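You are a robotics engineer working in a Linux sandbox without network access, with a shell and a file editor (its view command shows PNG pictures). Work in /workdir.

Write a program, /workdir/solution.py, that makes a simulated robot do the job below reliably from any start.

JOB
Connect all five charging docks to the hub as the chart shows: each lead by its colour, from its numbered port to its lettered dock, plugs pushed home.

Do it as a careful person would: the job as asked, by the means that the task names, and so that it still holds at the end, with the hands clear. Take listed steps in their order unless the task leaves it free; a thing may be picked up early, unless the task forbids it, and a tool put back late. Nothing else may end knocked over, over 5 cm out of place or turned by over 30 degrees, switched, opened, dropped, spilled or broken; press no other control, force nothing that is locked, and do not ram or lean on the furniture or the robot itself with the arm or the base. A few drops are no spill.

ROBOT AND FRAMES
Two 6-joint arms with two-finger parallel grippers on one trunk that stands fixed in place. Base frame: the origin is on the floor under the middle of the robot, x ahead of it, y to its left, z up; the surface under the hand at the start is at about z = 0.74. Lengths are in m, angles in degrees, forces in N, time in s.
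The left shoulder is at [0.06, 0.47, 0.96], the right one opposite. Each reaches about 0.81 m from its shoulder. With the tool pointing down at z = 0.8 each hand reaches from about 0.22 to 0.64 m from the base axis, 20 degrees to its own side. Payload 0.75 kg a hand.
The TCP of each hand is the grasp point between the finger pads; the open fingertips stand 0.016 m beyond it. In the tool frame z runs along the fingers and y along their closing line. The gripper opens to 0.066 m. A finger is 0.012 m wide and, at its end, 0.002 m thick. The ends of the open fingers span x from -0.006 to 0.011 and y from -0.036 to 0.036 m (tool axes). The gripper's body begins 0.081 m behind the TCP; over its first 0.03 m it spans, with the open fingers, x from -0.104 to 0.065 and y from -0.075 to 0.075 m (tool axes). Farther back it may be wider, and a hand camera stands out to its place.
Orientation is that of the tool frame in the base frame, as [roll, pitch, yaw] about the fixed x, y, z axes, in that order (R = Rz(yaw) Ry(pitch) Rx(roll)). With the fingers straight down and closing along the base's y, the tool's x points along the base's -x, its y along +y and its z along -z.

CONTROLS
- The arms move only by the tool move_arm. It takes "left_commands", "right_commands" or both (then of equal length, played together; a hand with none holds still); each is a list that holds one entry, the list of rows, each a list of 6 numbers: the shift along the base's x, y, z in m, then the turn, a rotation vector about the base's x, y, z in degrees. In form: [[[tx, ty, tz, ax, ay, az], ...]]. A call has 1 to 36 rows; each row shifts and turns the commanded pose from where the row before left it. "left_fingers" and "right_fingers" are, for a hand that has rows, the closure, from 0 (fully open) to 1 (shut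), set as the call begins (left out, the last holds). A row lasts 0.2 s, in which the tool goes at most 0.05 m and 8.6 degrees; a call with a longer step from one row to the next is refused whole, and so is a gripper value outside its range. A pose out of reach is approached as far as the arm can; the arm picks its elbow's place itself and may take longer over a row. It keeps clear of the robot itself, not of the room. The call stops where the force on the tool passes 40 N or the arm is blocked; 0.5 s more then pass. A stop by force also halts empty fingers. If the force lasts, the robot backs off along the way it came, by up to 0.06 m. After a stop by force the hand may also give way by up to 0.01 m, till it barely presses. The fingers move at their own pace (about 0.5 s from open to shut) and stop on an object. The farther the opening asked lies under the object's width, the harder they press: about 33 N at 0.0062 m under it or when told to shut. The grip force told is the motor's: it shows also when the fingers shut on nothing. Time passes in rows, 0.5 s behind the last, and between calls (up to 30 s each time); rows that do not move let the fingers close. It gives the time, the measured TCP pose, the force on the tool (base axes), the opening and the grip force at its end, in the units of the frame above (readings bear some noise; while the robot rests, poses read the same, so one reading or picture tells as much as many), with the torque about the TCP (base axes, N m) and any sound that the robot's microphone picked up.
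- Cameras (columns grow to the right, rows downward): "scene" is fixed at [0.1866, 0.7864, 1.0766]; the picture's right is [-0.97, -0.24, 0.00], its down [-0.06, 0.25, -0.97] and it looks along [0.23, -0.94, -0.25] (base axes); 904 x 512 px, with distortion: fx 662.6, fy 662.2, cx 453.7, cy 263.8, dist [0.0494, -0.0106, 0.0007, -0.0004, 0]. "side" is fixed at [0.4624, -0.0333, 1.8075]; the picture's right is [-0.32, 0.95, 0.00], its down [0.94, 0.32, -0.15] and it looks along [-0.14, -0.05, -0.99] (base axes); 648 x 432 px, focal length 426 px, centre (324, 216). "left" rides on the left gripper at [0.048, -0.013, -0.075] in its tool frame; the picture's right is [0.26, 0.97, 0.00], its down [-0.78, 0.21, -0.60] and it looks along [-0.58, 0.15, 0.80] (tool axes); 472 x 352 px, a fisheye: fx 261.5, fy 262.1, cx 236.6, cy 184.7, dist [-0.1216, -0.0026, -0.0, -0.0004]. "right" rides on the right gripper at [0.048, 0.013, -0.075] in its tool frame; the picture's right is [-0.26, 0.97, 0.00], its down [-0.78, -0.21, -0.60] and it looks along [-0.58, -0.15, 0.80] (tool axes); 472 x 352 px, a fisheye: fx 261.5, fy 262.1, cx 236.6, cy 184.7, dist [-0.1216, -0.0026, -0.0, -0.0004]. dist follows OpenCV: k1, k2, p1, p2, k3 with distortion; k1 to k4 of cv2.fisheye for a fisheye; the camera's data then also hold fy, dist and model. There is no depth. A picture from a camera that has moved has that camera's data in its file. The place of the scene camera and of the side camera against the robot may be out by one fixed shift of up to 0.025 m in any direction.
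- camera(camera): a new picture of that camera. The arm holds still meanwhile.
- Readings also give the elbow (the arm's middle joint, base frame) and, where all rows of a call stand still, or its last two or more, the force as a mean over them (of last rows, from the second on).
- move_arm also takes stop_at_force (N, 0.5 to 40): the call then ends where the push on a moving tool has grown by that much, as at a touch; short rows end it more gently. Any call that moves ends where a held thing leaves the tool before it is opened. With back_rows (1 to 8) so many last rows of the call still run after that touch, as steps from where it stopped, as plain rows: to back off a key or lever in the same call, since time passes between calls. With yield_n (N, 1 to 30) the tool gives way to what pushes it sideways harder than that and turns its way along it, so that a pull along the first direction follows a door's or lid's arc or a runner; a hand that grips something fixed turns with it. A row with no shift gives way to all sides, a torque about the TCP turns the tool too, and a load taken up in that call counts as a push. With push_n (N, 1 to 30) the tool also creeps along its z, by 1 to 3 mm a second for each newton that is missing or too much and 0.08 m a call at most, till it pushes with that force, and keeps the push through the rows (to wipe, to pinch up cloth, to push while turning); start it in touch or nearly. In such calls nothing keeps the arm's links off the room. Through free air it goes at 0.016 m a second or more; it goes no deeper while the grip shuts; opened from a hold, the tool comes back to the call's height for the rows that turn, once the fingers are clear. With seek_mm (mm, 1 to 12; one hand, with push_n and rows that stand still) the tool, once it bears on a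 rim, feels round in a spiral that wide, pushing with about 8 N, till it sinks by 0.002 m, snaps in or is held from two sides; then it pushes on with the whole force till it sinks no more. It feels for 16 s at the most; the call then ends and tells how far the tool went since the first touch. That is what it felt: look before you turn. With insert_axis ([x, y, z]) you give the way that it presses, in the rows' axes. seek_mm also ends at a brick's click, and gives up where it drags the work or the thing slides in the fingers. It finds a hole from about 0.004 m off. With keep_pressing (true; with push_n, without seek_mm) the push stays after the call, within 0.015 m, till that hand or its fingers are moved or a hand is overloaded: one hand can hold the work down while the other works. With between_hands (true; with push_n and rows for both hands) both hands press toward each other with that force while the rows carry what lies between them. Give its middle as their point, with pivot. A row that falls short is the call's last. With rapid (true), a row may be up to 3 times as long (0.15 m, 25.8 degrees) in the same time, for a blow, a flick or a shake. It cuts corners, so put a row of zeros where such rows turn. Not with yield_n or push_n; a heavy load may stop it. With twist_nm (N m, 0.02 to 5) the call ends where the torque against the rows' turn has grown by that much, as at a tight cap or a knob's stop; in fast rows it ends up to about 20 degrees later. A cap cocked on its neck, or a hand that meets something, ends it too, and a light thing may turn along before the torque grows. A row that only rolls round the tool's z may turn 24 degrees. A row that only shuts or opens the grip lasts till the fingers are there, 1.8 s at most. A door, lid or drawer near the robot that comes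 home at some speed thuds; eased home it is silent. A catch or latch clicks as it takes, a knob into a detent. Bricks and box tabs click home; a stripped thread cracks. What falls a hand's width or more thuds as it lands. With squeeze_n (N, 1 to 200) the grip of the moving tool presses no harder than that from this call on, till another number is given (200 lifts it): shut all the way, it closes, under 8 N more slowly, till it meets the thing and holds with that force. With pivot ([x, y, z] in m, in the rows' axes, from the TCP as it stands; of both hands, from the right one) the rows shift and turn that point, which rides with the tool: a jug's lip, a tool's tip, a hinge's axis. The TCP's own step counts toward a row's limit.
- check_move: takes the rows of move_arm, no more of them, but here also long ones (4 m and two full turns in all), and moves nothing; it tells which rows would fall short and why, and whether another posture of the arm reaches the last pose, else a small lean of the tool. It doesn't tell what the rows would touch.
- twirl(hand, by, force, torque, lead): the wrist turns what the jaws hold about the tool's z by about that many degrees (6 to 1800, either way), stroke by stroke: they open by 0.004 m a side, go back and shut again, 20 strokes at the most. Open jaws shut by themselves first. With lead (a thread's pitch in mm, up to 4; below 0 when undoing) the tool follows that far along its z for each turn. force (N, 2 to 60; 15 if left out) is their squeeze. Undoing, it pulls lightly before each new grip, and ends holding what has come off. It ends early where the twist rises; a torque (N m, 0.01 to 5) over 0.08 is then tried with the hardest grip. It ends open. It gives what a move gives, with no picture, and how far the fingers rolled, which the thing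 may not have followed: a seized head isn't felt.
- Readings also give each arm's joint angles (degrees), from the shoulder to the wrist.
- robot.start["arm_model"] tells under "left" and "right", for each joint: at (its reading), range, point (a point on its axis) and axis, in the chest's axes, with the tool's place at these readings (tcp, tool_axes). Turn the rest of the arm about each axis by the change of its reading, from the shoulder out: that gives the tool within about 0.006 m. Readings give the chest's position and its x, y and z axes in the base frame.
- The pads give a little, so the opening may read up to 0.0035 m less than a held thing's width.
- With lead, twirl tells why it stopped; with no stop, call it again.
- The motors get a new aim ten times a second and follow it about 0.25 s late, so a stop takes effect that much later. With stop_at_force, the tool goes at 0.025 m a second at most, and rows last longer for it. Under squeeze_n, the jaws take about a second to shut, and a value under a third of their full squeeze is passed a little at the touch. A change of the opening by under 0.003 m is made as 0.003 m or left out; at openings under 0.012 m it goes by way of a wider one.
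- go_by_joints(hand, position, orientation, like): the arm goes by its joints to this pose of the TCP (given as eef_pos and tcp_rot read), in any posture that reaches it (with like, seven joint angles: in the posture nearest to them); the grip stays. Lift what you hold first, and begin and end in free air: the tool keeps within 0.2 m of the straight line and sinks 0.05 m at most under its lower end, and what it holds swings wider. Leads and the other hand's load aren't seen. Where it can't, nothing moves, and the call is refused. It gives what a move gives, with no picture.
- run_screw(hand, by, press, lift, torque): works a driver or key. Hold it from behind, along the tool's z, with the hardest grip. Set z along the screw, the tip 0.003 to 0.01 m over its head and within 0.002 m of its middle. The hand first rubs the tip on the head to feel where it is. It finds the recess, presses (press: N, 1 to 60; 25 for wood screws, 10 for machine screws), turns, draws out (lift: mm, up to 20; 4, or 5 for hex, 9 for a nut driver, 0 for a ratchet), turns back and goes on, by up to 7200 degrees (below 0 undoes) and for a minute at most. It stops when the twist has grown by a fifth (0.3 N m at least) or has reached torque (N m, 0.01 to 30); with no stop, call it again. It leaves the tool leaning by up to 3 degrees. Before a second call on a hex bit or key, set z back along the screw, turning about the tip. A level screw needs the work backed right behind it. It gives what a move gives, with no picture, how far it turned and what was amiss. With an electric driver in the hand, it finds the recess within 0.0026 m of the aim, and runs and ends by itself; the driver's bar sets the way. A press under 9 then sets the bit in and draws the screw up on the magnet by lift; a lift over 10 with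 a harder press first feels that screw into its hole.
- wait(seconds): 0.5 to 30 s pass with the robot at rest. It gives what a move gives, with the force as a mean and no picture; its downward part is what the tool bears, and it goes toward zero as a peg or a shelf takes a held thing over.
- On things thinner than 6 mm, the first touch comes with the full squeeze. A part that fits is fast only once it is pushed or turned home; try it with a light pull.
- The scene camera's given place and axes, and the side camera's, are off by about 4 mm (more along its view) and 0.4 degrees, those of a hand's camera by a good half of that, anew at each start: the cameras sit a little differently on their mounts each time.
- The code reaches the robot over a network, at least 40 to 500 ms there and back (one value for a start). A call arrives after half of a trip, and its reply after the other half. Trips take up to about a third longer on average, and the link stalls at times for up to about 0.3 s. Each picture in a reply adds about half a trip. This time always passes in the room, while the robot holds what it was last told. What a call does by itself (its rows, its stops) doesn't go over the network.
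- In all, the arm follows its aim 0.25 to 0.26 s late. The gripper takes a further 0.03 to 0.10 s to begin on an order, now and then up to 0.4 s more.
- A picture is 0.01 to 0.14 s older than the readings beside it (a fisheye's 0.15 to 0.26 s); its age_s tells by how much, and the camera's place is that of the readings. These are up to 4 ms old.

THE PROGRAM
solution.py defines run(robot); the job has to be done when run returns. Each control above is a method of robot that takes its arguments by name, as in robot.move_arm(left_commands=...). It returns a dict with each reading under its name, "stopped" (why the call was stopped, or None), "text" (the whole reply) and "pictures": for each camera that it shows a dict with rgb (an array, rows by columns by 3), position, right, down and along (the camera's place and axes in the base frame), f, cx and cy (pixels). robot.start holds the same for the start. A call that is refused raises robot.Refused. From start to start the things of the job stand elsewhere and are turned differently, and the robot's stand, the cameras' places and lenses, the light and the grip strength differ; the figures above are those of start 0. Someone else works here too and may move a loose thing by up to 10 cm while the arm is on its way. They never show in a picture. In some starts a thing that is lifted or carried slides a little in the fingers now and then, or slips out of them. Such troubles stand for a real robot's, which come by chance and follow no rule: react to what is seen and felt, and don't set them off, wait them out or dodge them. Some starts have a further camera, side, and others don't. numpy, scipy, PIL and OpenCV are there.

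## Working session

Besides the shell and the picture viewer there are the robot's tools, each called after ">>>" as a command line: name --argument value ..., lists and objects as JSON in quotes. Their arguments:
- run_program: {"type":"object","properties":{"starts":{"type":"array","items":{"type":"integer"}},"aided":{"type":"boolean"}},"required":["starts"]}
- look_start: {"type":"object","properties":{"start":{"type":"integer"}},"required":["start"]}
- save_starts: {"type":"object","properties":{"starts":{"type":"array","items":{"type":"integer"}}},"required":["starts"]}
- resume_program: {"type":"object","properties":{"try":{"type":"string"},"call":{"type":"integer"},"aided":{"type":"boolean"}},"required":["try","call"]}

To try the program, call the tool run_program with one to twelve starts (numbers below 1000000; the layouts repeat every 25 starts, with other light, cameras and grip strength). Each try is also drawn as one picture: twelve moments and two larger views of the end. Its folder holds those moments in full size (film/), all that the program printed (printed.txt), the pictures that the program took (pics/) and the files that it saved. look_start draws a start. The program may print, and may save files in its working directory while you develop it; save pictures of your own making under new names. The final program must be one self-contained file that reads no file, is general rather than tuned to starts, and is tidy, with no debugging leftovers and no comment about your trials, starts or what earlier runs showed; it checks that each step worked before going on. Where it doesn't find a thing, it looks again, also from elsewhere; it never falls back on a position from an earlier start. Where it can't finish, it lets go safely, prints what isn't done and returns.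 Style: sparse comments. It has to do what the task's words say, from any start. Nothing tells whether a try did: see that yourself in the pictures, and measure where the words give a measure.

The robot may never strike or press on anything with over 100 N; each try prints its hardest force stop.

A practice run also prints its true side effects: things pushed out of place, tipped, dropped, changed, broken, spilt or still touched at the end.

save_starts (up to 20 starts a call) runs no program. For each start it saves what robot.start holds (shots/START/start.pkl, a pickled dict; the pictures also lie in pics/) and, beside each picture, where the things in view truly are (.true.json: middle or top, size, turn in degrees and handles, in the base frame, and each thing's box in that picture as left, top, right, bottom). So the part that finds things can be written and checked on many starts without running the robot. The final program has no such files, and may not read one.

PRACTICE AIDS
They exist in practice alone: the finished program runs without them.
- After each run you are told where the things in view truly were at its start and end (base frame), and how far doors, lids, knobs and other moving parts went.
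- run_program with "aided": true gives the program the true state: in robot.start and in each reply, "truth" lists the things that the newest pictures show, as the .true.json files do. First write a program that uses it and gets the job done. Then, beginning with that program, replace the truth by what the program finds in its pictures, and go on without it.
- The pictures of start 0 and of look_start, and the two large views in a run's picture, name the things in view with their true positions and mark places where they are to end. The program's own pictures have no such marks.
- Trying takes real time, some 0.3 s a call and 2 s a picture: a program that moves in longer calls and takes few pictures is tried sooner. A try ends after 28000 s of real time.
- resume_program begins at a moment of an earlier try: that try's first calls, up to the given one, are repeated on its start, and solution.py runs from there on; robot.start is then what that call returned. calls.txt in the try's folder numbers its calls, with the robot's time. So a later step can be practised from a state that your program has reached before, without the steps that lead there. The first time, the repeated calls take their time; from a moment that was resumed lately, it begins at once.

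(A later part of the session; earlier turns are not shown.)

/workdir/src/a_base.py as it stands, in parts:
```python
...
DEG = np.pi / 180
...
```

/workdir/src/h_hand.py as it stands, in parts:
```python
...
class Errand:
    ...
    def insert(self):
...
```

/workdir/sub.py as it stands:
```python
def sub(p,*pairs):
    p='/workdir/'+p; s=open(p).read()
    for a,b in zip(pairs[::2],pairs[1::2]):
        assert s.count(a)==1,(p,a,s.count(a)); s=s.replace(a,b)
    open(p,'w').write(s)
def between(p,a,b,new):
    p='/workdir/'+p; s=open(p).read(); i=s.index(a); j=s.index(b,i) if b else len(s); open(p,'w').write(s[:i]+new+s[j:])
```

```bash
cd /workdir; cat src/g_place.py src/h_hand.py
```

```text
# ---------------------------------------------------------------- what is where

class Plug:
    def __init__(self, colour, kind):
        self.colour, self.kind, self.shape = colour, kind, SHAPES[kind]
        self.partner = self.part = self.offset = self.label = self.seen = self.last = None
        self.home, self.doubted, self.failures = False, False, 0

    def __str__(self):
        return f"the {self.colour} lead's {self.kind} plug"


def hull_points(corners, count):
    """Points along all lines between the corners."""
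    shares = np.linspace(0, 1, count)[:, None]
    return np.concatenate([a + shares * (b - a) for k, a in enumerate(corners) for b in corners[:k]])


class Workplace:
    """Keeps track of the hub, the docks, the plugs and the cables, and moves the arms between them."""
    CRUISE = 0.815
    BODY = np.mgrid[-104:66:13, -75:76:12.5, -81:-112:-30].reshape(3, -1).T * MM

    def __init__(self, robot):
        self.arms = [Arm(robot, side) for side in ("left", "right")]
        self.bench = Bench(self.arms)
        self.plugs = [Plug(colour, kind) for colour in TINTS for kind in SHAPES]
        for index, plug in enumerate(self.plugs):
            plug.partner = self.plugs[index ^ 1]
        self.cables = {colour: np.zeros(Plan.GRID.shape[:2], np.float32) for colour in TINTS}
        self.sharpness = np.full(Plan.GRID.shape[:2], 2.2, np.float32)
        self.neutral, self.unseen, self.parked = {}, set(self.arms), set()

    def socket(self, plug):
        return self.bench.places()[plug.part] + plug.offset

    def seated(self, plug, depth=None):
        """The plug's pose when it is home, or with its tip that deep in its socket."""
        return frame(self.socket(plug) + (plug.shape.travel if depth is None else depth) * X - plug.shape.tip)

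    def whereabouts(self, plug):
        """Where a plug is, or else where it most likely is."""
        if plug.home:
            return self.seated(plug)[:3, 3]
        known = [place for place in (plug.last, plug.partner.last) if place is not None]
        return known[0] if known else self.socket(plug) - 0.12 * X

    def standing(self):
        return self.bench.bodies() + [transform(self.seated(plug), body) for plug in self.plugs if plug.home
                                      for body in plug.shape.bodies]

    def clearance(self, tool, width, plugs=True):
        """The hand's distance from the hub, the docks, the plugs in them and the chart behind."""
        points = np.concatenate([transform(tool, self.BODY)] + [hull_points(side, 8) for side in fingers(tool, width)[:2]])
        bodies = self.standing() if plugs else self.bench.bodies()
        outside = [np.maximum(np.maximum(body.min(0) - points, points - body.max(0)), 0) for body in bodies]
        return min(np.linalg.norm(outside, axis=2).min(), self.bench.front() + 0.11 - points[:, 0].max())

    def reaches(self, arm, *poses):
        """Whether the arm can truly take these poses, without its wrist winding past its end."""
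        return all(arm.chain.stretch(pose) < Chain.REACH + 0.02 and arm.sign * facing(pose) < 105 * DEG
                   and arm.chain.leeway(self.bench.reading_for(arm, pose), arm.rest) > 0 for pose in poses)

    def move(self, arm, *poses, **options):
        self.parked.discard(arm)
        arm.move(*[self.bench.reading_for(arm, pose) for pose in poses], **options)

    def creep(self, arm, pose, rows=2, free=True):
        arm.creep(self.bench.reading_for(arm, pose), rows, free)

    def travel(self, arm, pose, opening=None):
        """Goes to a pose over everything that lies on the table, with the other arm out of the way."""
        for other in self.arms:
            if other is not arm and other not in self.parked:
                self.park(other)
        self.fly(arm, pose, opening)

    def fly(self, arm, pose, opening=None):
        now, way = self.bench.true(arm), []
        change = twist(now, pose)
        if np.linalg.norm(change[:2]) > 0.03 or np.linalg.norm(change[3:]) > 15 * DEG:
            way = [shifted(end, (min(0, self.bench.front() - 0.06 - end[0, 3]) if self.bench.parts else 0, 0,
                                 max(0, self.CRUISE - end[2, 3]))) for end in (now, pose)]
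            if np.linalg.norm(change[3:]) > 100 * DEG:
                way.insert(1, tool_pose((way[0][:3, 3] + way[1][:3, 3]) / 2, 0, 20 * DEG))
            way = [end for end in way if min(np.linalg.norm(twist(end, other)[:3]) for other in (now, pose)) > 3 * MM]
        self.move(arm, *way, pose, opening=opening, still=1)

    def park(self, arm):
        self.fly(arm, tool_pose((0.33, 0.38 * arm.sign, 0.98), 0, 5 * DEG), Arm.OPEN)
        self.parked.add(arm)

    def look(self, arm, held=None):
        """A picture that corrects the hand's pose; held is what hides part of it, in the tool's frame."""
        view = arm.view()
        self.bench.advance(view)
        free = view.free
        if held:
            view.free = free * ~view.cover([transform(self.bench.true(arm), body) for body in held], 3)
        if not self.bench.parts:
            self.bench.find_hub(view)
        else:
            self.bench.track(view, tries=4000 if arm in self.unseen else 1000)
        if view.tracked:
            self.unseen.discard(arm)
        view.free = free
        keep(self, view)  # dev
        return view

    def chart_table(self, view):
        """Notes the cables and the loose plugs that a view shows, and gives its plan."""
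        plan = Plan(view, self.bench.front(), self.standing())
        if plan.neutral is not None:
            self.neutral[view.arm] = plan.neutral
        clear = plan.valid & (plan.detail > self.sharpness)
        self.sharpness[clear] = np.minimum(plan.detail[clear], 3.2)
        for colour, layer in plan.colours.items():
            self.cables[colour][clear] = layer[clear]
            self.note_plugs(plan, colour)
        return plan

    def note_plugs(self, plan, colour):
        loose = [plug for plug in self.plugs if plug.colour == colour and not plug.home]
        known = [new for new in (plan.plugs(colour) if loose else []) if not self.in_socket(new, plan.view)]
        for old in [plug.seen for plug in loose if plug.seen]:
            same = [new for new in known if np.linalg.norm(new.place - old.place) < 0.02]
            if same and same[0].trust < 0.7 * old.trust and not plan.overlooks(old):
                known[known.index(same[0])] = old
            elif not same and not plan.overlooks(old):
                known.append(Sighting(colour, old.kind, old.pose, old.score, 0.97 * old.detail))
        for plug in loose:
            plug.seen = None
        for sighting in sorted(known, key=lambda s: -s.trust)[:len(loose)]:
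            plug = min((plug for plug in loose if not plug.seen), key=lambda plug: plug.kind != sighting.kind)
            plug.seen, plug.last = sighting, sighting.place

    def in_socket(self, sighting, view):
        """Whether what seems to lie on the table is a plug that is home."""
        sight = unit(sighting.place - view.eye)
        return any(np.linalg.norm(np.cross(self.whereabouts(plug) - view.eye, sight)) < 0.02
                   for plug in self.plugs if plug.home and plug.colour == sighting.colour)

    def scan(self, arm, pose=None, opening=None):
        if pose is not None:
            self.travel(arm, pose, opening)
        plan = self.chart_table(self.look(arm))
        for plug in self.plugs:
            if plug.home and plan.view.tracked and self.colouring(plan.view, plug) < 0.25:
                plug.doubted = True
        return plan

    def colouring(self, view, plug):
        """How much of its colour shows where a plug is when home; 1 if that place is not in plain sight."""
        top = transform(self.seated(plug), np.mgrid[-12:9:2, -3:4:3, 3:4].reshape(3, -1).T * MM)
        if np.linalg.norm(top[0] - view.eye) > 0.2 or not view.shows(top).all():
            return 1
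        return likeness(sample(view.rgb, view.project(top)), self.neutral[view.arm], plug.colour).mean()

    def gap(self, view, plug):
        """How far a plug stands out from being home; None if it does not show at its socket."""
        spread = [3 * MM, 0.7 * MM, 0.5 * MM, 1 * DEG, 1.5 * DEG, 1.5 * DEG]
        fits = [fit_plug(view, self.neutral[view.arm], plug.colour, plug.kind, shifted(self.seated(plug), -out * MM * X),
                         spread, reaches=(4, 3, 2, 2)) for out in (0, 3.5, 7)]
        pose, share = max(fits, key=lambda fit: fit[1])
        note("  gap", plug.colour, plug.kind, f"share {share:.2f} colour {self.colouring(view, plug):.2f}", (pose - self.seated(plug))[:3, 3] * 1000)  # dev
        mark(view, plug, pose)  # dev
        return self.seated(plug)[0, 3] - pose[0, 3] if share > 0.35 else None

    def clutter(self, colour, lying, half=20):
        """Square millimetres of a lead on a lying plug or where the fingers come down beside it."""
        points = transform(lying, np.mgrid[-12:13, -half:half + 1, :1].reshape(3, -1).T * MM)
        return float(sample(self.cables[colour], Plan.cells(points)).sum())

    def survey(self):
        """Finds the hub and the docks, reads their labels and the chart, and gives each plug its socket."""
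        for arm in self.arms:
            self.park(arm)
            arm.mount = fit_mount(arm.picture(), arm.nominal)
        labels, chart = {}, None
        for ahead, aside, rise in ((0, 0, 0), (0.03, 0.06, -0.03), (-0.02, -0.05, 0.02), (0.05, 0.12, -0.05)):
            for arm in self.arms:
                for x, y, z, pitch in ((0.33, 0.06, 0.93, 35), (0.38, 0.05, 0.95, 70), (0.31, 0.05, 0.93, 20),
                                       (0.33, 0.22, 0.93, 25), (0.33, 0.38, 0.93, 20)):
                    if pitch > 60 and (chart or not self.bench.parts):
                        continue
                    self.travel(arm, tool_pose((x + ahead, (y + aside) * arm.sign, z + rise), 0, pitch * DEG))
                    view = self.look(arm)
                    if pitch > 60:
                        chart = read_chart(view, self.bench.front() + 0.135)
                    elif view.tracked:
                        self.bench.find_docks(view)
                        self.note_labels(view, labels)
                    if pitch < 60 and arm not in self.unseen:
                        self.chart_table(view)
            sockets = self.name_sockets(labels)
            if chart and sockets:
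                for plug in self.plugs:
                    plug.label = chart[plug.colour][plug.kind == Dock.KIND]
                    plug.part, plug.offset = sockets[plug.label]
                return
        raise Trouble("the hub, the docks and the chart could not all be made out")

    def note_labels(self, view, labels):
        for index, (part, place) in enumerate(zip(self.bench.parts, self.bench.places())):
            for number, socket in enumerate(part.SOCKETS):
                labels.setdefault((index, number), []).extend(label_scores(view, part, place + socket))

    def name_sockets(self, labels):
        """For each label its part and the socket's place on that; None while that is in doubt."""
        sockets = {}
        for part in (Hub, Dock):
            keys = [key for key, seen in labels.items() if seen and self.bench.parts[key[0]] is part]
            if len(keys) < len(part.LABELS):
                return None
            names = assignment(np.array([np.average([s for s, _ in labels[key]], 0, [w for _, w in labels[key]]) for key in keys]))
            if names is None:
                return None
            sockets.update({part.LABELS[name]: (index, part.SOCKETS[number]) for (index, number), name in zip(keys, names)})
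        return sockets


# ---------------------------------------------------------------- handling one plug

PAD = np.array([3.5, 0, 10]) * MM
PITCHES = np.radians([22, 28, 34, 15, 40, 8, 0, 46]).tolist()


def grasp_pose(shape, lying, pitch):
    """The tool's pose with the pads on the middle of a lying plug and the fingertips on the table."""
    tool = tool_pose((0, 0, 0), heading(lying), pitch)
    pad, corner = transform(tool, [PAD, TIP_NEAR * MM])
    return shifted(tool, lying[:3, 3] - (pad[0], pad[1], corner[2] + shape.lift))


def backed(tool, back, up):
    yaw = facing(tool)
    return shifted(tool, (-back * np.cos(yaw), -back * np.sin(yaw), up))


class Errand:
    """One arm takes one plug from the table, and plugs it in or lays it down elsewhere."""
    HOVER = 0.025, 0.06
    MARGIN, TIGHT_MARGIN = 15 * MM, 9 * MM

    def __init__(self, work, arm, plug, pitch):
        self.work, self.arm, self.plug, self.pitch = work, arm, plug, pitch
        self.bench, self.shape = work.bench, plug.shape
        self.origin = self.taken = self.grasp = None

    def can_take(self, lying):
        tool = grasp_pose(self.shape, lying, self.pitch)
        return (self.work.reaches(self.arm, tool, backed(tool, *self.HOVER))
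                and min(self.work.clearance(backed(tool, back, up), self.shape.width + self.TIGHT_MARGIN)
                        for back, up in ((0, 0), (0, 0.02), self.HOVER)) > 2 * MM)

    def can_insert(self):
        deep, home, back = (grasp_pose(self.shape, self.work.seated(self.plug, depth), self.pitch) for depth in (0.012, None, -0.03))
        return self.work.reaches(self.arm, deep, back) and self.work.clearance(home, self.shape.width, plugs=False) > 3 * MM

    def clutter(self, lying):
        return sum(self.work.clutter(colour, lying) for colour in TINTS if colour != self.plug.colour)

    def opening(self, lying):
        partner = self.plug.partner.seen
        cramped = (self.clutter(lying) > 10 or partner and np.linalg.norm(partner.place - lying[:3, 3]) < 0.04
                   or self.work.clearance(grasp_pose(self.shape, lying, self.pitch), self.shape.width + self.MARGIN) < 3 * MM)
        return self.shape.width + (self.TIGHT_MARGIN if cramped else self.MARGIN)

    def locate(self, lying, back, up):
        """Looks at the lying plug from above the fingers' place on it, and gives its pose."""
        if not self.can_take(lying):
            raise Moved(f"{self.plug} has to be taken another way")
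        before = self.plug.seen
        plan = self.work.scan(self.arm, backed(grasp_pose(self.shape, lying, self.pitch), back, up), self.opening(lying))
        seen = self.plug.seen
        if not seen or np.linalg.norm(seen.place - before.place) > 0.025:
            raise Moved(f"{self.plug} is not where it was")
        if seen.pose is before.pose:
            self.plug.seen = None
            raise Moved(f"{self.plug} does not show from close by")
        spread = [3 * MM, 3 * MM, 1.5 * MM, 2 * DEG, 2 * DEG, 6 * DEG]
        pose, share = fit_plug(plan.view, plan.neutral, self.plug.colour, self.plug.kind, seen.pose, spread)
        note("  locate", seen.kind, f"score {seen.score:.2f} det {seen.detail:.1f} share {share:.2f} clutter {self.clutter(pose):.0f}", pose[:3, 3] * 1000, heading(pose) / DEG, "moved", (pose[:3, 3] - before.place) * 1000)  # dev
        mark(plan.view, self.plug, pose)  # dev
        return self.shape.lying(*pose[:2, 3], heading(pose)) if share > 0.4 else seen.pose

    def take(self):
        expected = self.clutter(self.plug.seen.pose)
        lying = self.locate(self.plug.seen.pose, *self.HOVER)
        if self.clutter(lying) > expected + 40:
            raise Moved(f"another lead lies by {self.plug}")
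        lying = self.locate(lying, 0, 0.018)
        tool = grasp_pose(self.shape, lying, self.pitch)
        self.work.move(self.arm, shifted(tool, 7 * MM * Z), step=0.008)
        self.work.creep(self.arm, shifted(tool, -2.5 * MM * Z), 3, free=False)
        note("  down", twist(tool, self.bench.true(self.arm))[:3] * 1000, self.arm.force)  # dev
        if self.bench.true(self.arm)[2, 3] - tool[2, 3] > 4.5 * MM:
            raise Trouble(f"the fingers have come down on something beside {self.plug}")
        self.close_on(lying)
        self.origin, self.plug.seen = lying, None
        self.work.move(self.arm, backed(tool, 0.004, 0.012), backed(tool, 0.02, 0.045), step=0.02, still=1)
        self.inspect()

    def close_on(self, lying):
        tool = self.bench.true(self.arm)
        ahead = rot(facing(tool) * Z) @ X
        ideal = grasp_pose(self.shape, np.eye(4), np.arcsin(tool[:3, 2] @ ahead))
        along = (lying[:3, 3] - tool[:3, 3]) @ ahead + ideal[0, 3]
        self.taken = self.grasp = inverse(ideal) @ frame(along * X)
        self.arm.grip(0)
        if not self.holds():
            self.grasp = None
            raise Trouble(f"the grip on {self.plug} is not right ({self.arm.width / MM:.1f} mm)")

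    def holds(self):
        return abs(self.arm.width - (self.shape.width - 1.2 * MM)) < 1.4 * MM

    def inspect(self):
        """Finds by a picture how the plug sits between the fingers."""
        if not self.holds():
            raise Trouble(f"{self.plug} has slipped from the fingers")
        view = self.work.look(self.arm, [transform(self.grasp, body) for body in self.shape.bodies + [self.shape.stub]])
        tool = self.bench.true(self.arm)
        view.free[view.cover([transform(tool @ self.grasp, self.shape.rear)], 4)] = 1

        def fit(start, spread, reaches):
            return fit_plug(view, self.work.neutral[self.arm], self.plug.colour, self.plug.kind, tool @ self.taken,
                            np.multiply(spread, [MM] * 3 + [DEG] * 3), tool @ start, reaches)

        pose, share = fit(self.grasp, (1.5, 0.3, 0.4, 1, 1.2, 1), (5, 3, 2, 2))
        if share < 0.6:
            starts = [self.grasp @ frame((x * MM, 0, z * MM)) for x in (-4, 0, 4) for z in (-3, 0, 3)]
            slid, better = max((fit(start, (4, 0.4, 3, 1, 8, 1.5), (7, 5, 3, 2, 2)) for start in starts), key=lambda f: f[1])
            note("  wide", f"{share:.2f} {better:.2f}", twist(np.eye(4), inverse(tool @ self.taken) @ slid) / ([MM] * 3 + [DEG] * 3))  # dev
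            if better > share + 0.15:
                pose, share, self.taken = slid, better, inverse(tool) @ slid
        note("  inspect", f"share {share:.2f}", twist(np.eye(4), inverse(tool @ self.taken) @ pose) / ([MM] * 3 + [DEG] * 3), f"w {self.arm.width * 1000:.1f}")  # dev
        mark(view, self.plug, pose)  # dev
        if share < 0.25:
            raise Trouble(f"{self.plug} does not show between the fingers")
        self.grasp = inverse(tool) @ pose

    def tool_for(self, pose):
        """The tool's pose that gives the held plug this place and direction."""
        tool = pose @ inverse(self.grasp)
        if self.plug.kind == "round":
            tool = pose @ frame(turn=rot(-np.arcsin(tool[2, 1]) * X)) @ inverse(self.grasp)
        return tool

    def tip(self, q=None):
        """Where the held plug's tip is from the mouth of its socket."""
        tool = self.bench.tool(self.arm, self.arm.q if q is None else q)[0]
        return transform(tool @ self.grasp, self.shape.tip) - self.work.socket(self.plug)

    def at(self, depth, aside):
        return self.tool_for(shifted(self.work.seated(self.plug, depth), aside * (0, 1, 1)))

    def approach(self, depth, aside):
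        """A pose on the way in, which slants so that the shoulder keeps turning."""
        return self.at(depth, aside + 0.2 * depth * self.arm.sign * Y)

    def next_aim(self, touches):
        """The likeliest place of the socket, given where the tip has met the housing and where it has entered."""
        grid = np.mgrid[:1, -6:6.1:0.25, -6:6.1:0.25].reshape(3, -1).T * MM
        belief = (1 + ((grid[:, 1:] / (1.0 * MM, 1.2 * MM)) ** 2).sum(1) / 4) ** -3
        for q, entered in touches:
            near = ramp(np.linalg.norm((grid - self.tip(q))[:, 1:] / (1.2, 1), axis=1), 1.4 * MM, 0.6 * MM)
            belief *= 0.1 + near if entered else 1.07 - near
        return grid[blur(belief.reshape(49, 49), 3).argmax()]

    def push_in(self, aside, entered=False):
        """Presses ahead, lightly at first and firmly once the tip has entered; tells whether it has."""
        depths, self.arm.snapped = [], False
        for push in (4, 12, 16, 19, 22, 25, 28, 30, 30):
            tip = self.tip()
            pose, ahead = (self.bench.reading_for(self.arm, self.at(tip[0] + on, tip if entered else aside)) for on in (0, 5 * MM))
            self.arm.press(pose, push * unit(ahead[:3, 3] - pose[:3, 3]))
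            note("    push", push, self.tip() * 1000, self.arm.force, "SNAP" * self.arm.snapped, self.arm.stopped or "")  # dev
            depths.append(self.tip()[0])
            advance = depths[-1] - depths[0]
            entered = entered or self.arm.snapped or advance > 0.8 * MM or (push > 4 and depths[-1] > 3 * MM)
            if self.arm.snapped or not self.holds() or depths[-1] > self.shape.travel + 6 * MM:
                break
            if not entered and (push > 12 or push == 12 and advance < 0.3 * MM):
                break
        return entered

    def insert(self):
        touches, aside = [], np.zeros(3)
        self.work.travel(self.arm, self.approach(-0.028, 3 * MM * Z))
        self.inspect()
        for _ in range(9):
            self.work.move(self.arm, self.approach(-0.012, aside), step=0.008, still=1)
            self.inspect()
            aside = self.next_aim(touches)
            for depth in (-8, -4):
                self.work.creep(self.arm, self.approach(depth * MM, aside))
            note("   aim", aside * 1000, "tip", (self.tip() - 0.2 * self.tip()[0] * self.arm.sign * Y) * 1000)  # dev
            self.work.creep(self.arm, self.approach(2.5 * MM, aside), 3, free=False)
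            note("   touch", self.tip() * 1000)  # dev
            entered = self.push_in(aside)
            if self.arm.snapped:
                return self.finish()
            touches.append((self.arm.q, entered))
            here, aside = self.tip(), self.next_aim(touches)
            self.work.move(self.arm, self.at(-0.004, here), self.approach(-0.022, aside), step=0.012, free=False)
        raise Trouble(f"{self.plug} does not go into its socket")

    def finish(self):
        """Eases off, lets go and looks whether the plug has stayed home."""
        self.work.creep(self.arm, self.bench.true(self.arm), free=False)
        note("   home", self.tip() * 1000, self.arm.force)  # dev
        self.plug.home = True
        self.let_go(self.TIGHT_MARGIN)
        gap = self.work.gap(self.work.scan(self.arm).view, self.plug)
        self.plug.doubted = gap is None or gap > 2.2 * MM

    def push_home(self, gap):
        """Takes hold of a plug that stands out of its socket and presses it in."""
        standing = shifted(self.work.seated(self.plug), -gap * X)
        tool = grasp_pose(self.shape, standing, self.pitch)
        self.work.move(self.arm, backed(tool, 0.004, 0.016), opening=self.shape.width + self.TIGHT_MARGIN)
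        self.work.move(self.arm, backed(tool, 0.002, 0.005), step=0.008)
        self.work.creep(self.arm, tool, free=False)
        self.close_on(standing)
        self.push_in(self.tip(), entered=True)
        self.finish()

    def let_go(self, margin):
        self.arm.grip(self.shape.width + margin)
        self.grasp, tool = None, self.bench.true(self.arm)
        self.work.move(self.arm, backed(tool, 0.004, 0.016), backed(tool, 0.02, 0.05), step=0.015, still=1, free=False)

    def lay(self, lying):
        self.work.travel(self.arm, shifted(self.tool_for(lying), 0.03 * Z))
        self.work.look(self.arm, [transform(self.grasp, body) for body in self.shape.bodies + [self.shape.stub]])
        if not self.holds():
            raise Trouble(f"{self.plug} has slipped from the fingers")
        tool = self.tool_for(lying)
        lowest = min(transform(tool, TIP_NEAR * MM)[2], lying[2, 3] - self.shape.lift)
        self.work.move(self.arm, shifted(tool, (TABLE + 0.5 * MM - lowest) * Z), step=0.012, free=False)
        self.let_go(self.MARGIN)
        self.plug.last = lying[:3, 3]
        self.work.scan(self.arm)
```

```bash
cd /workdir; cat src/i_order.py src/j_job.py; cat dev.py
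```

```text
# ---------------------------------------------------------------- the order of moves

class Strands:
    """The leads as the robot sees them: each plug heads a strand, and plugs 2k and 2k + 1 belong to lead k.

    A carried plug passes over every strand on its way, but in front of plugs that wait behind the line back; those
    come to lie on top later. Two leads are knotted once each is over the other, and a lead kinks once its ends have
    changed places twice the same way.
    """

    def __init__(self, places, back, over, twists):
        self.places, self.back, self.over, self.twists = list(places), back, set(over), list(twists)

    def spans(self, lead, y, margin=0.0):
        first, second = self.places[2 * lead][1], self.places[2 * lead + 1][1]
        return first - margin < y < second + margin or second - margin < y < first + margin

    def overlap(self, lead, other):
        return (self.spans(lead, self.places[2 * other][1]) or self.spans(lead, self.places[2 * other + 1][1])
                or self.spans(other, self.places[2 * lead][1]))

    def between(self, start, end):
        return [plug for plug, (_, y) in enumerate(self.places) if (start - y) * (end - y) < 0]

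    def carry(self, plug, target):
        """Moves a plug; gives the number of knots and kinks that this makes."""
        lead, (x, y), knots = plug // 2, self.places[plug], 0
        passed = self.between(y, target[1])
        self.places[plug] = target
        for other in passed:
            if other // 2 == lead:
                self.twists[lead] += 1 if target[1] < y else -1
                knots += abs(self.twists[lead]) > 1
                continue
            pair = (other // 2, lead) if self.places[other][0] < self.back < min(x, target[0]) else (lead, other // 2)
            knotted = pair[::-1] in self.over
            knots += knotted
            if knotted or self.overlap(*pair):
                self.over.add(pair)
            else:
                self.over.discard(pair)
        return knots


class Planner:
    """Anneals a list of moves, each a plug and a spot (x, y in mm, yaw in degrees) to lay it on or None for its socket."""
    SPAN, LENGTH, ARCHES = 0.31, 0.39, 0.19
    IMPOSSIBLE = 25

    def __init__(self, work):
        self.work, self.dice, self.moves, self.expected = work, random.Random(0), [], 0
        self.sockets = [tuple(work.seated(plug)[:2, 3].tolist()) for plug in work.plugs]
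        self.grips = [(arm, pitch) for arm in work.arms for pitch in PITCHES]
        self.inserters = [{(arm, pitch) for arm, pitch in self.grips if Errand(work, arm, plug, pitch).can_insert()}
                          for plug in work.plugs]
        middle = tool_pose((0.33, 0, TABLE), 0, PITCHES[0])
        self.reach = {arm: Chain.REACH + arm.chain.stretch(middle) - arm.chain.stretch(work.bench.reading_for(arm, middle))
                      for arm in work.arms}
        ys, front = [y for _, y in self.sockets], work.bench.front()
        self.xs = [round((front - back) / MM) for back in (0.215, 0.15, 0.11)]
        self.ys = range(round(min(ys) / MM) - 150, round(max(ys) / MM) + 171, 10)
        self.back, self.known_hands, self.banned = front - self.ARCHES, {}, set()

    def hands(self, spot):
        """The grips that can lay a plug on a spot, and those that can take it up again even if it has shifted."""
        if spot not in self.known_hands:
            x, y, yaw = spot
            spare = {(arm, pitch): self.reach[arm] - arm.chain.stretch(tool_pose((x * MM, y * MM, TABLE + 0.016), yaw * DEG, pitch))
                     for arm, pitch in self.grips}
            self.known_hands[spot] = [{grip for grip in self.grips if spare[grip] > least and grip[1] < 36 * DEG and grip[0].sign * yaw < most}
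                                      for least, most in ((0.012, 100), (0.04, 80))]
        return self.known_hands[spot]

    def laying_cost(self, plug, spot, places, home, strands, stirred):
        x, y, cost = spot[0] * MM, spot[1] * MM, 0.0
        for other, (other_x, other_y) in enumerate(places):
            if other != plug and abs(other_y - y) < 0.06:
                cost += 0.5 * (abs(other_y - y) < 0.02)
                cost += 0 if home[other] else 150 * max(0, 0.06 - math.hypot(other_x - x, other_y - y))
        for lead, litter in enumerate(self.litter):
            if lead != plug // 2:
                if lead not in stirred:
                    cost += litter[spot[0]][spot[1] + self.litter_zero]
                if strands.spans(lead, y, 0.03):
                    ends = home[2 * lead] + home[2 * lead + 1]
                    cost += 4 * (ends and x > self.back) + 1.5 * (ends < 2)
        away = x - places[plug ^ 1][0], y - places[plug ^ 1][1]
        chord = math.atan2(away[1], away[0])
        bend = min(2 * math.sqrt(max(0, 1 - math.hypot(*away) / self.LENGTH)), math.pi / 2)
        strain = abs(spot[2] * DEG - chord + math.copysign(bend, chord))
        return cost + (2.5 if home[plug ^ 1] else 1) * strain ** 2 + 3 * abs(x - places[plug][0]) + (spot[2] / 130) ** 2

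    def cost(self, moves, limit=math.inf):
        strands = Strands(self.places, self.back, self.work.over, self.work.twists)
        places, home, takers = strands.places, list(self.home), list(self.takers)
        stirred, seated, total = set(), [], 0.0
        for rank, (plug, spot) in enumerate(moves):
            lead, partner, (x, y) = plug // 2, plug ^ 1, places[plug]
            target = (spot[0] * MM, spot[1] * MM) if spot else self.sockets[plug]
            cost = 1 + abs(target[1] - y) + self.failures[plug] * (1 - rank / len(moves))
            if (home[plug] or (plug, spot) in self.banned
                    or takers[plug].isdisjoint(self.hands(spot)[0] if spot else self.inserters[plug])):
                cost += self.IMPOSSIBLE * (2 - rank / len(moves))
            for other, clutter in enumerate(self.clutter[plug]):
                if other in stirred:
                    cost += 3 * ((other, lead) in strands.over and strands.spans(other, y, 0.02))
                elif places[plug] is self.places[plug]:
                    cost += clutter
            if x > self.back + 0.03:
                cost += sum(4 for other in seated if abs(other - y) < 0.035)
            if spot:
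                cost += self.laying_cost(plug, spot, places, home, strands, stirred)
                takers[plug] = self.hands(spot)[1]
            else:
                home[plug] = True
                seated.append(target[1])
            for other in strands.between(y, target[1]):
                cost += 0 if home[other] else 1.2 * (plug % 2) if other == partner else 0.5 * (places[other][0] > self.back)
            cost += 7 * strands.carry(plug, target)
            stirred.add(lead)
            away = places[partner][0] - target[0], places[partner][1] - target[1]
            drag = math.hypot(*away) - self.SPAN
            if drag > 0 and home[partner]:
                cost += self.IMPOSSIBLE * bool(spot)
            elif drag > 0:
                cost += (15 if spot else 40) * drag
                share = min(1, (self.SPAN + 0.03) / (self.SPAN + drag))
                dragged = target[0] + share * away[0], target[1] + share * away[1]
                cost += 2 * len(strands.between(places[partner][1], dragged[1]))
                places[partner] = dragged
            total += cost
            if total + len(moves) - rank - 1 > limit:
                return math.inf
        return total

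    def vary(self, moves):
        moves, dice = list(moves), self.dice
        index, choice = dice.randrange(len(moves)), dice.random()
        plug, spot = moves[index]
        if spot and choice < 0.2:
            del moves[index]
        elif spot and choice < 0.75:
            x, y, yaw = spot
            y = min(max(y + 10 * round(dice.gauss(0, 3)), self.ys[0]), self.ys[-1])
            yaw = min(max(yaw + 15 * round(dice.gauss(0, 1)), -60), 60)
            moves[index] = plug, (dice.choice(self.xs + [x] * 6), y, yaw)
        elif choice > 0.8:
            spot = dice.choice(self.xs), dice.choice(self.ys), dice.choice((-45, 0, 0, 45))
            moves.insert(dice.randrange(index + 1), (plug, spot))
        else:
            block = moves[index:index + dice.choice((1, 1, 1, 2, 3))]
            del moves[index:index + len(block)]
            index = dice.randrange(len(moves) + 1)
            moves[index:index] = block
        return moves

    def anneal(self, moves, rounds, heat):
        best = now = self.cost(moves), moves
        for step in range(rounds):
            trial = self.vary(now[1])
            cost = self.cost(trial, now[0] + (0.03 + heat * (1 - step / rounds)) * self.dice.expovariate(1))
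            if cost < math.inf:
                now = cost, trial
                best = min(best, now, key=lambda pair: pair[0])
        return best

    def take_stock(self):
        work = self.work
        self.places = [tuple(work.whereabouts(plug)[:2].tolist()) for plug in work.plugs]
        self.home, self.failures = [plug.home for plug in work.plugs], [2 * plug.failures for plug in work.plugs]
        self.takers = [{(arm, pitch) for arm, pitch in self.grips
                        if plug.seen and Errand(work, arm, plug, pitch).can_take(plug.seen.pose)} for plug in work.plugs]
        self.clutter = [[min(work.clutter(colour, plug.seen.pose) / 25, 8) if plug.seen and colour != plug.colour else 0
                         for colour in TINTS] for plug in work.plugs]
        self.litter_zero, first = (round(-corner / MM) for corner in Plan.CORNER[1::-1])
        self.litter = [{x: (10 * layer[x + first]).tolist() + [9] * 200 for x in self.xs}
                       for layer in (blur(cables, 14) for cables in work.cables.values())]

    def next_move(self):
        self.take_stock()
        loose = [index for index, home in enumerate(self.home) if not home]
        plain = [(plug, None) for plug in loose]
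        moves = [move for move in self.moves if move[0] in loose]
        cost, moves = self.anneal(moves + [move for move in plain if move not in moves], 150 * len(loose), 0.3)
        if cost > self.expected + 1.5:
            trials = [self.anneal(start, 2500 * len(loose), 1.3) for start in (moves, plain, plain, plain)]
            cost, moves = min(trials + [(cost, moves)], key=lambda pair: pair[0])
        self.moves, self.expected = moves, cost
        return moves[0]

    def done(self):
        self.moves, self.expected, self.banned = self.moves[1:], self.expected - 1, set()


# ---------------------------------------------------------------- the job

class Job(Workplace):
    def __init__(self, robot):
        super().__init__(robot)
        self.over, self.twists, self.examined = set(), [0] * len(TINTS), set()

    def errands(self, plug, y):
        arms = sorted(self.arms, key=lambda arm: -arm.sign * y)
        return [Errand(self, arm, plug, pitch) for pitch in PITCHES for arm in arms]

    def arm_at(self, y):
        return max(self.arms, key=lambda arm: arm.sign * y + 0.03 * (arm not in self.parked))

    def strands(self):
        places = [self.whereabouts(plug)[:2] for plug in self.plugs]
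        return Strands(places, self.bench.front() - Planner.ARCHES, self.over, self.twists)

    def search(self, plug, looks):
        """Looks for a plug, first near where it was."""
        ys, near = self.bench.places()[:, 1], self.whereabouts(plug)
        stations = [(x, y, z) for x, z in ((0.33, 0.9), (0.26, 0.88), (0.4, 0.87))
                    for y in np.arange(ys.min() - 0.15 + 0.03 * (plug.failures % 3), ys.max() + 0.2, 0.09)]
        stations.sort(key=lambda station: np.hypot(station[0] + 0.05 - near[0], station[1] - near[1]))
        for station in stations[:looks]:
            pose, arm = tool_pose(station, 0, 15 * DEG), self.arm_at(station[1])
            if not (plug.seen and plug.seen.score > 0.66) and self.reaches(arm, pose):
                self.scan(arm, pose, Arm.OPEN)

    def examine_crossings(self):
        """Looks which lead lies on top where two cross and that is not known."""
        strands, colours = self.strands(), list(TINTS)
        for first, second in np.argwhere(np.tri(len(colours), k=-1)).tolist():
            pair = {(first, second), (second, first)}
            if strands.overlap(first, second) and not pair & (self.over | self.examined):
                self.examined |= pair
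                ys = sorted(strands.places[2 * lead + end][1] for lead in (first, second) for end in (0, 1))
                y, arm, evidence = (ys[1] + ys[2]) / 2, self.arm_at((ys[1] + ys[2]) / 2), 0
                for x, aside in ((0.25, 0), (0.3, 0.04), (0.25, -0.04)):
                    pose = tool_pose((x, y + aside, 0.86), 0, 5 * DEG)
                    if abs(evidence) < 8 and self.reaches(arm, pose):
                        plan = self.scan(arm, pose, Arm.OPEN)
                        evidence += plan.bridges(colours[first], colours[second]) - plan.bridges(colours[second], colours[first])
                note("crossing", colours[first], colours[second], evidence)  # dev
                if evidence:
                    self.over.add((first, second) if evidence > 0 else (second, first))

    def handle(self, plug, spot):
        """Carries a plug to its socket, or to the pose spot on the table."""
        y = self.whereabouts(plug)[1] + (self.socket(plug)[1] if spot is None else spot[1, 3])
        errand = next((errand for errand in self.errands(plug, y) if errand.can_take(plug.seen.pose)
                       and (errand.can_insert() if spot is None else errand.can_take(spot))), None)
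        if not errand:
            return False
        note(plug, plug.label, errand.arm.side, round(errand.pitch / DEG), "from", plug.seen.place * 1000, round(heading(plug.seen.pose) / DEG), "via", None if spot is None else (spot[:2, 3] * 1000, round(heading(spot) / DEG)))  # dev
        strands = self.strands()
        try:
            errand.take()
            self.cables[plug.colour][:], self.sharpness[:] = 0, 2.2
            if spot is None:
                errand.insert()
            else:
                errand.lay(spot)
        except Moved:
            raise
        except Trouble:
            self.recover(errand)
            raise
        finally:
            if errand.origin is not None:
                strands.carry(self.plugs.index(plug), self.whereabouts(plug)[:2])
                self.over, self.twists = strands.over, strands.twists
        return True

    def recover(self, errand):
        """Lays a plug that is still in the hand back where it was, or else lifts the empty hand clear."""
        arm, tool = errand.arm, self.bench.true(errand.arm)
        if errand.grasp is not None and arm.width > 3 * MM:
            if errand.origin is not None:
                self.move(arm, shifted(tool, min(0, self.bench.front() - 0.05 - tool[0, 3]) * X), step=0.012, free=False)
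                if errand.holds():
                    return errand.lay(errand.origin)
        if errand.origin is not None and not errand.plug.home:
            errand.plug.last = tool[:3, 3]
        errand.let_go(Errand.TIGHT_MARGIN)
        self.scan(arm)

    def verify(self, plug):
        """Looks closely whether a plug is home, and presses it in if it stands out."""
        errand = next(errand for errand in self.errands(plug, self.socket(plug)[1]) if errand.can_insert())
        tool, colouring = grasp_pose(plug.shape, self.seated(plug), errand.pitch), 0
        for back, aside in ((0.02, 0), (0.035, 0.025), (0.01, -0.02)):
            view = self.scan(errand.arm, shifted(backed(tool, back, 0.05), aside * errand.arm.sign * Y), 0.04).view
            gap, colouring = self.gap(view, plug), colouring + self.colouring(view, plug) / 3
            if gap is not None and gap < 2.2 * MM:
                break
        plug.doubted = False
        if gap is None and colouring < 0.5:
            plug.home, plug.last = False, self.socket(plug) - 0.06 * X
            raise Trouble(f"{plug} has come out")
        if gap is not None and gap > 2.2 * MM:
            plug.failures += 1
            try:
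                errand.push_home(gap)
            except Trouble:
                self.recover(errand)
                raise

    def step(self, planner, plug):
        """Makes the planner's next move."""
        index, spot = planner.moves[0]
        if not plug.seen:
            plug.failures += 1
            self.search(plug, 40)
        elif self.handle(plug, spot and plug.shape.lying(spot[0] * MM, spot[1] * MM, spot[2] * DEG)):
            planner.done()
        else:
            plug.failures += 0.3
            planner.banned.add((index, spot))

    def connect(self):
        planner, checked = Planner(self), False
        for _ in range(120):
            plug = next((plug for plug in self.plugs if plug.home and plug.doubted and plug.failures < 7), None)
            try:
                if plug:
                    self.verify(plug)
                elif all(plug.home for plug in self.plugs):
                    if checked:
                        return
                    checked = True
                    for plug in self.plugs:
                        plug.doubted = True
                else:
                    checked = False
                    for plug in self.plugs:
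                        if not plug.home and not plug.seen and plug.failures < 3:
                            self.search(plug, 5)
                    self.examine_crossings()
                    plug = self.plugs[planner.next_move()[0]]
                    note("plan", f"{planner.expected:.1f}", *[self.plugs[i].colour[0] + self.plugs[i].kind[0] + (str(s).replace(" ", "") if s else "") for i, s in planner.moves], "over", *[list(TINTS)[a][0] + list(TINTS)[b][0] for a, b in self.over])  # dev
                    if plug.failures >= 7:
                        return
                    self.step(planner, plug)
            except Trouble as trouble:
                print(trouble)
                if plug:
                    plug.failures += 0.25 if isinstance(trouble, Moved) else 1


def run(robot):
    job = Job(robot)
    try:
        job.survey()
        job.connect()
    except Trouble as trouble:
        print(trouble)
    for arm in job.arms:
        try:
            job.park(arm)
        except Trouble as trouble:
            print(trouble)
    for plug in job.plugs:
        if not plug.home or plug.doubted:
            print(f"not done: {plug} is not home")


import pickle, time, traceback
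np.set_printoptions(precision=1, suppress=True, linewidth=200)
DEV = dict(views=[], calls=0, time=0)


def note(*words):
    print(*[round(w, 1) if isinstance(w, float) else w for w in words], flush=True)


def keep(work, view):
    view.index = len(DEV["views"])
    print(f"      [view {view.index} call {DEV['calls']} t {DEV['time']:.0f} {view.arm.side} fit {view.fit:.2f}]")
    DEV["views"].append(dict(pic=DEV["pic"], truth=DEV["truth"], side=view.arm.side, q=view.q, pose=view.pose, mount=view.arm.mount,
                             width=view.arm.width, tracked=view.tracked, state=work.bench.state.copy(), cov=work.bench.cov.astype(np.float32),
                             places=work.bench.places(), marks=[], home=[(p.colour, p.kind) for p in work.plugs if p.home],
                             seen={(p.colour, p.kind): p.seen.pose for p in work.plugs if p.seen}, neutral=work.neutral.get(view.arm)))


def mark(view, plug, pose):
    DEV["views"][view.index]["marks"].append((plug.colour, plug.kind, pose))


class Spy:
    def __init__(self, robot):
        self.robot, self.start, self.Refused = robot, robot.start, robot.Refused

    def camera(self, camera):
        reply = self.robot.camera(camera=camera)
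        DEV["pic"], DEV["truth"] = reply["pictures"][camera], reply.get("truth")
        DEV["calls"] += 1
        return reply

    def move_arm(self, **options):
        reply = self.robot.move_arm(**options)
        DEV["calls"] += 1
        DEV["time"] = reply.get("time", 0)
        for line in reply["text"].splitlines():
            if "heard" in line and "snap" not in line:
                print("      !!", line)
        return reply


plain_run = run


def run(robot):
    try:
        plain_run(Spy(robot))
    except Exception:
        traceback.print_exc()
        print(traceback.format_exc())
    start = {k: v for k, v in robot.start.items()}
    pickle.dump(dict(views=DEV["views"], start=start), open("log.pkl", "wb"))
    print("calls", DEV["calls"], "time", DEV["time"], "cpu", time.process_time())
```

```bash
cd /workdir; cat > /tmp/ed.py <<'EOF'
import sys; sys.path.insert(0,'/workdir')
from sub import *
sub('src/i_order.py',
 "self.back, self.known_hands, self.banned = front - self.ARCHES, {}, set()", "self.back, self.known_hands, self.banned = float(front) - self.ARCHES, {}, set()",
 "strain = abs(spot[2] * DEG - chord + math.copysign(bend, chord))", "strain = abs(math.radians(spot[2]) - chord + math.copysign(bend, chord))")
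EOF
python3 /tmp/ed.py; python3 build.py; cat p3.py; cat p1.py; cat ins.py; cat ev.py; cat lib.py; cat sv.py
```

```text
1845 lines
exec(open('/workdir/p1.py').read().split("if __name__")[0])
s=int(sys.argv[1]); job=fake(s); st=job.strands()
for a in range(5):
    for b in range(a):
        if st.overlap(a,b): job.over.add((a,b) if s%2 else (b,a))
P=Planner(job); P.take_stock(); plain=[(i,None) for i in range(10)]
print(s,'o',OFF.get(s,0),' '.join(f'{p.colour[0]}{p.kind[0]}{p.last[1]*100:.0f}' for p in sorted(job.plugs,key=lambda p:-p.last[1])),[list(TINTS)[a][0]+list(TINTS)[b][0] for a,b in job.over])
best=[]
for rounds,heat,n in ((10000,0.7,8),(10000,1.3,8),(40000,0.7,4),(40000,1.3,4),(40000,2.5,4)):
    t=time.time(); R=[P.anneal(plain,rounds,heat) for _ in range(n)]; best+=R
    print(rounds,heat,sorted(round(r[0],1) for r in R),f'{(time.time()-t)/n:.1f}s')
for c,m in sorted(best,key=lambda r:r[0])[:3]: print(f'  {c:.1f}',fmt(job,m))
exec(open('/workdir/lib.py').read())
import json
def fake(s):
    rb=Rb(); rb.start=pickle.load(open(f'/workdir/shots/{s}/start.pkl','rb')); job=Job(rb); o=OFF.get(s%25,0)
    job.bench.add(Hub,np.array([0.525,-0.005+o]),(1e-3,1e-3))
    for y in (0.25,0.16,-0.175,-0.265,-0.355): job.bench.add(Dock,np.array([0.525,y+o]),(1e-3,1e-3))
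    T={}
    for f in glob.glob(f'/workdir/shots/{s}/pics/*.true.json'):
        for t in json.load(open(f))['things']:
            if 'plug' in t['name']: T[tuple(t['name'].split()[:2])]=t
    chart=dict(yellow=(0,3),red=(1,1),green=(2,4),blue=(3,2),white=(4,5))
    for p in job.plugs:
        p.part,p.offset=(0,Hub.SOCKETS[chart[p.colour][0]]) if p.kind=='flat' else (chart[p.colour][1],Dock.SOCKETS[0])
    for p in job.plugs:
        t=T.get((p.colour,p.kind))
        if t is None:
            u=T.get((p.colour,p.partner.kind)) or dict(centre=[0.42,o+dict(green=.25,red=.07,yellow=0,white=-.2,blue=-.33)[p.colour]+(0.045 if p.kind=='round' else -0.045),0],yaw=-90)
            t=dict(centre=np.add(u['centre'],(0,0.09 if p.kind=='flat' else -0.09,0)),yaw=u['yaw'])
        p.seen=Sighting(p.colour,p.kind,p.shape.lying(*t['centre'][:2],(t['yaw']+90)*DEG),0.9,4); p.last=p.seen.place
        for body in p.shape.bodies+[turned((-23,2),(-140,2))]:
            cv2.fillConvexPoly(job.cables[p.colour],cv2.convexHull(Plan.cells(transform(p.seen.pose,body)).astype(np.int32)),1)
    return job
def fmt(job,moves): return ' '.join(job.plugs[i].colour[0]+job.plugs[i].kind[0]+(str(s).replace(' ','') if s else '') for i,s in moves)
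if __name__=='__main__':
  for s in map(int,sys.argv[1:]):
    job=fake(s); st=job.strands()
    for a in range(5):
        for b in range(a):
            if st.overlap(a,b): job.over.add((a,b) if s%2 else (b,a))
    t=time.time(); P=Planner(job); P.next_move()
    print(s,'o',OFF.get(s,0),' '.join(f'{p.colour[0]}{p.kind[0]}{p.last[1]*100:.0f}' for p in sorted(job.plugs,key=lambda p:-p.last[1])),[list(TINTS)[a][0]+list(TINTS)[b][0] for a,b in job.over])
    print(f'    {P.expected:.1f} n={len(P.moves)} {time.time()-t:.0f}s',fmt(job,P.moves),flush=True)
import re,sys,glob
for run in sys.argv[1:]:
  for f in sorted(glob.glob(f'runs/{run}*/printed.txt')):
    cur=''; line=None; print(f)
    for l in open(f):
        m=re.match(r"the (\w+) lead's (\w+) plug (\w) (\w+) (\d+) from",l)
        if m: cur=m[1][:1]+m[2][:1]+m[3]+m[4][:1]+m[5]
        n=[float(x) for x in re.findall(r'-?\d+\.?\d*',l)]
        if l.startswith('   aim'):
            line=f'{cur} aim {n[1]:+.1f} {n[2]:+.1f} at {n[3]:+.1f} {n[4]:+.1f} {n[5]:+.1f} |'; P=[]
        elif l.startswith('    push'): P.append(n+['SNAP' in l])
        elif line:
            p=P[min(1,len(P)-1)]
            print(line,f'{p[2]:+.1f} {p[3]:+.1f} |',' '.join(f'{-int(q[4])}:{q[1]:.1f}'+'*'*q[-1] for q in P),f'| {P[-1][2]:+.1f} {P[-1][3]:+.1f}'); line=None
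exec(open('/workdir/lib.py').read())
for run in sys.argv[1:]:
    D=load(run); last={}; out=set()
    for i,d in enumerate(D['views']):
        for k,t in plugtruth(d).items():
            if k in d['home'] and k not in out:
                if t['centre'][0]<0.5085 or abs(t['centre'][2]-0.7735)>0.003: print(run,'OUT',k,'view',i,t['centre'],t['yaw'],'last ok',last.get(k)); out.add(k)
                else: last[k]=i
import pickle,time,sys,glob,re
for f in sorted(glob.glob('/workdir/src/[a-z]_*.py')): exec(compile(open(f).read(),f,'exec'))
np.set_printoptions(precision=1,suppress=True,linewidth=200)
def note(*a): pass
def keep(*a): pass
def mark(*a): pass
class Rb: pass
OFF={0:-.05,1:-.05,16:-.05,23:-.05,9:-.1,10:.05,20:.05,12:.1,18:.1}
def load(run): return pickle.load(open(glob.glob(f'/workdir/runs/{run}*/log.pkl')[0] if not run[-1].isdigit() or '_' not in run else f'/workdir/runs/{run}/log.pkl','rb'))
def getview(d):
    v=View(d['pic'],d['mount']); v.free[v.cover(fingers(np.eye(4),d['width']),3)]=0; v.pose=d['pose']; v.tracked=d['tracked']; v.q=d['q']; return v
def draw(d,k=1.0,crop=None,txt='',marks=True):
    v=getview(d); im=cv2.resize(v.rgb[...,::-1],None,fx=k,fy=k,interpolation=cv2.INTER_CUBIC); im=(np.clip(im/255,0,1)**0.75*255).astype(np.uint8)
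    for c,kind,pose in d['marks']*marks:
        for u in v.project(np.vstack([contour(v,SHAPES[kind],pose)[0],transform(pose,SHAPES[kind].tip)])): cv2.circle(im,((u+0.5)*k-0.5).round().astype(int),0 if k<2 else 1,(255,0,255),-1)
    if crop: im=im[int(crop[1]*k):int(crop[3]*k),int(crop[0]*k):int(crop[2]*k)]
    im=np.ascontiguousarray(im[::-1,::-1]); cv2.putText(im,str(txt),(4,16),0,0.55,(0,255,255),2); return im
def show(ims,n=3,name='b'):
    ims=list(ims); ims+= [ims[0]*0]*(-len(ims)%n)
    cv2.imwrite(f'/workdir/v/{name}.png',np.vstack([np.hstack(ims[k:k+n]) for k in range(0,len(ims),n)]))
def plugtruth(d): return {tuple(t['name'].split()[:2]):t for t in d['truth'] or [] if 'plug' in t['name']}
def getplan(d):
    v=getview(d); pl=d['places']; st=[b+p for part,p in zip([Hub]+[Dock]*5,pl) for b in part.BODIES]; return Plan(v,pl[:,0].min(),st)
exec(open('/workdir/lib.py').read())
D=load(sys.argv[1]); idx=[int(i) for i in sys.argv[2].split(',')]; k=float(sys.argv[3]) if len(sys.argv)>3 else 1; n=int(sys.argv[4]) if len(sys.argv)>4 else 3
crop=[int(i) for i in sys.argv[5].split(',')] if len(sys.argv)>5 else None
show([draw(D['views'][i],k,crop,i) for i in idx],n)
```

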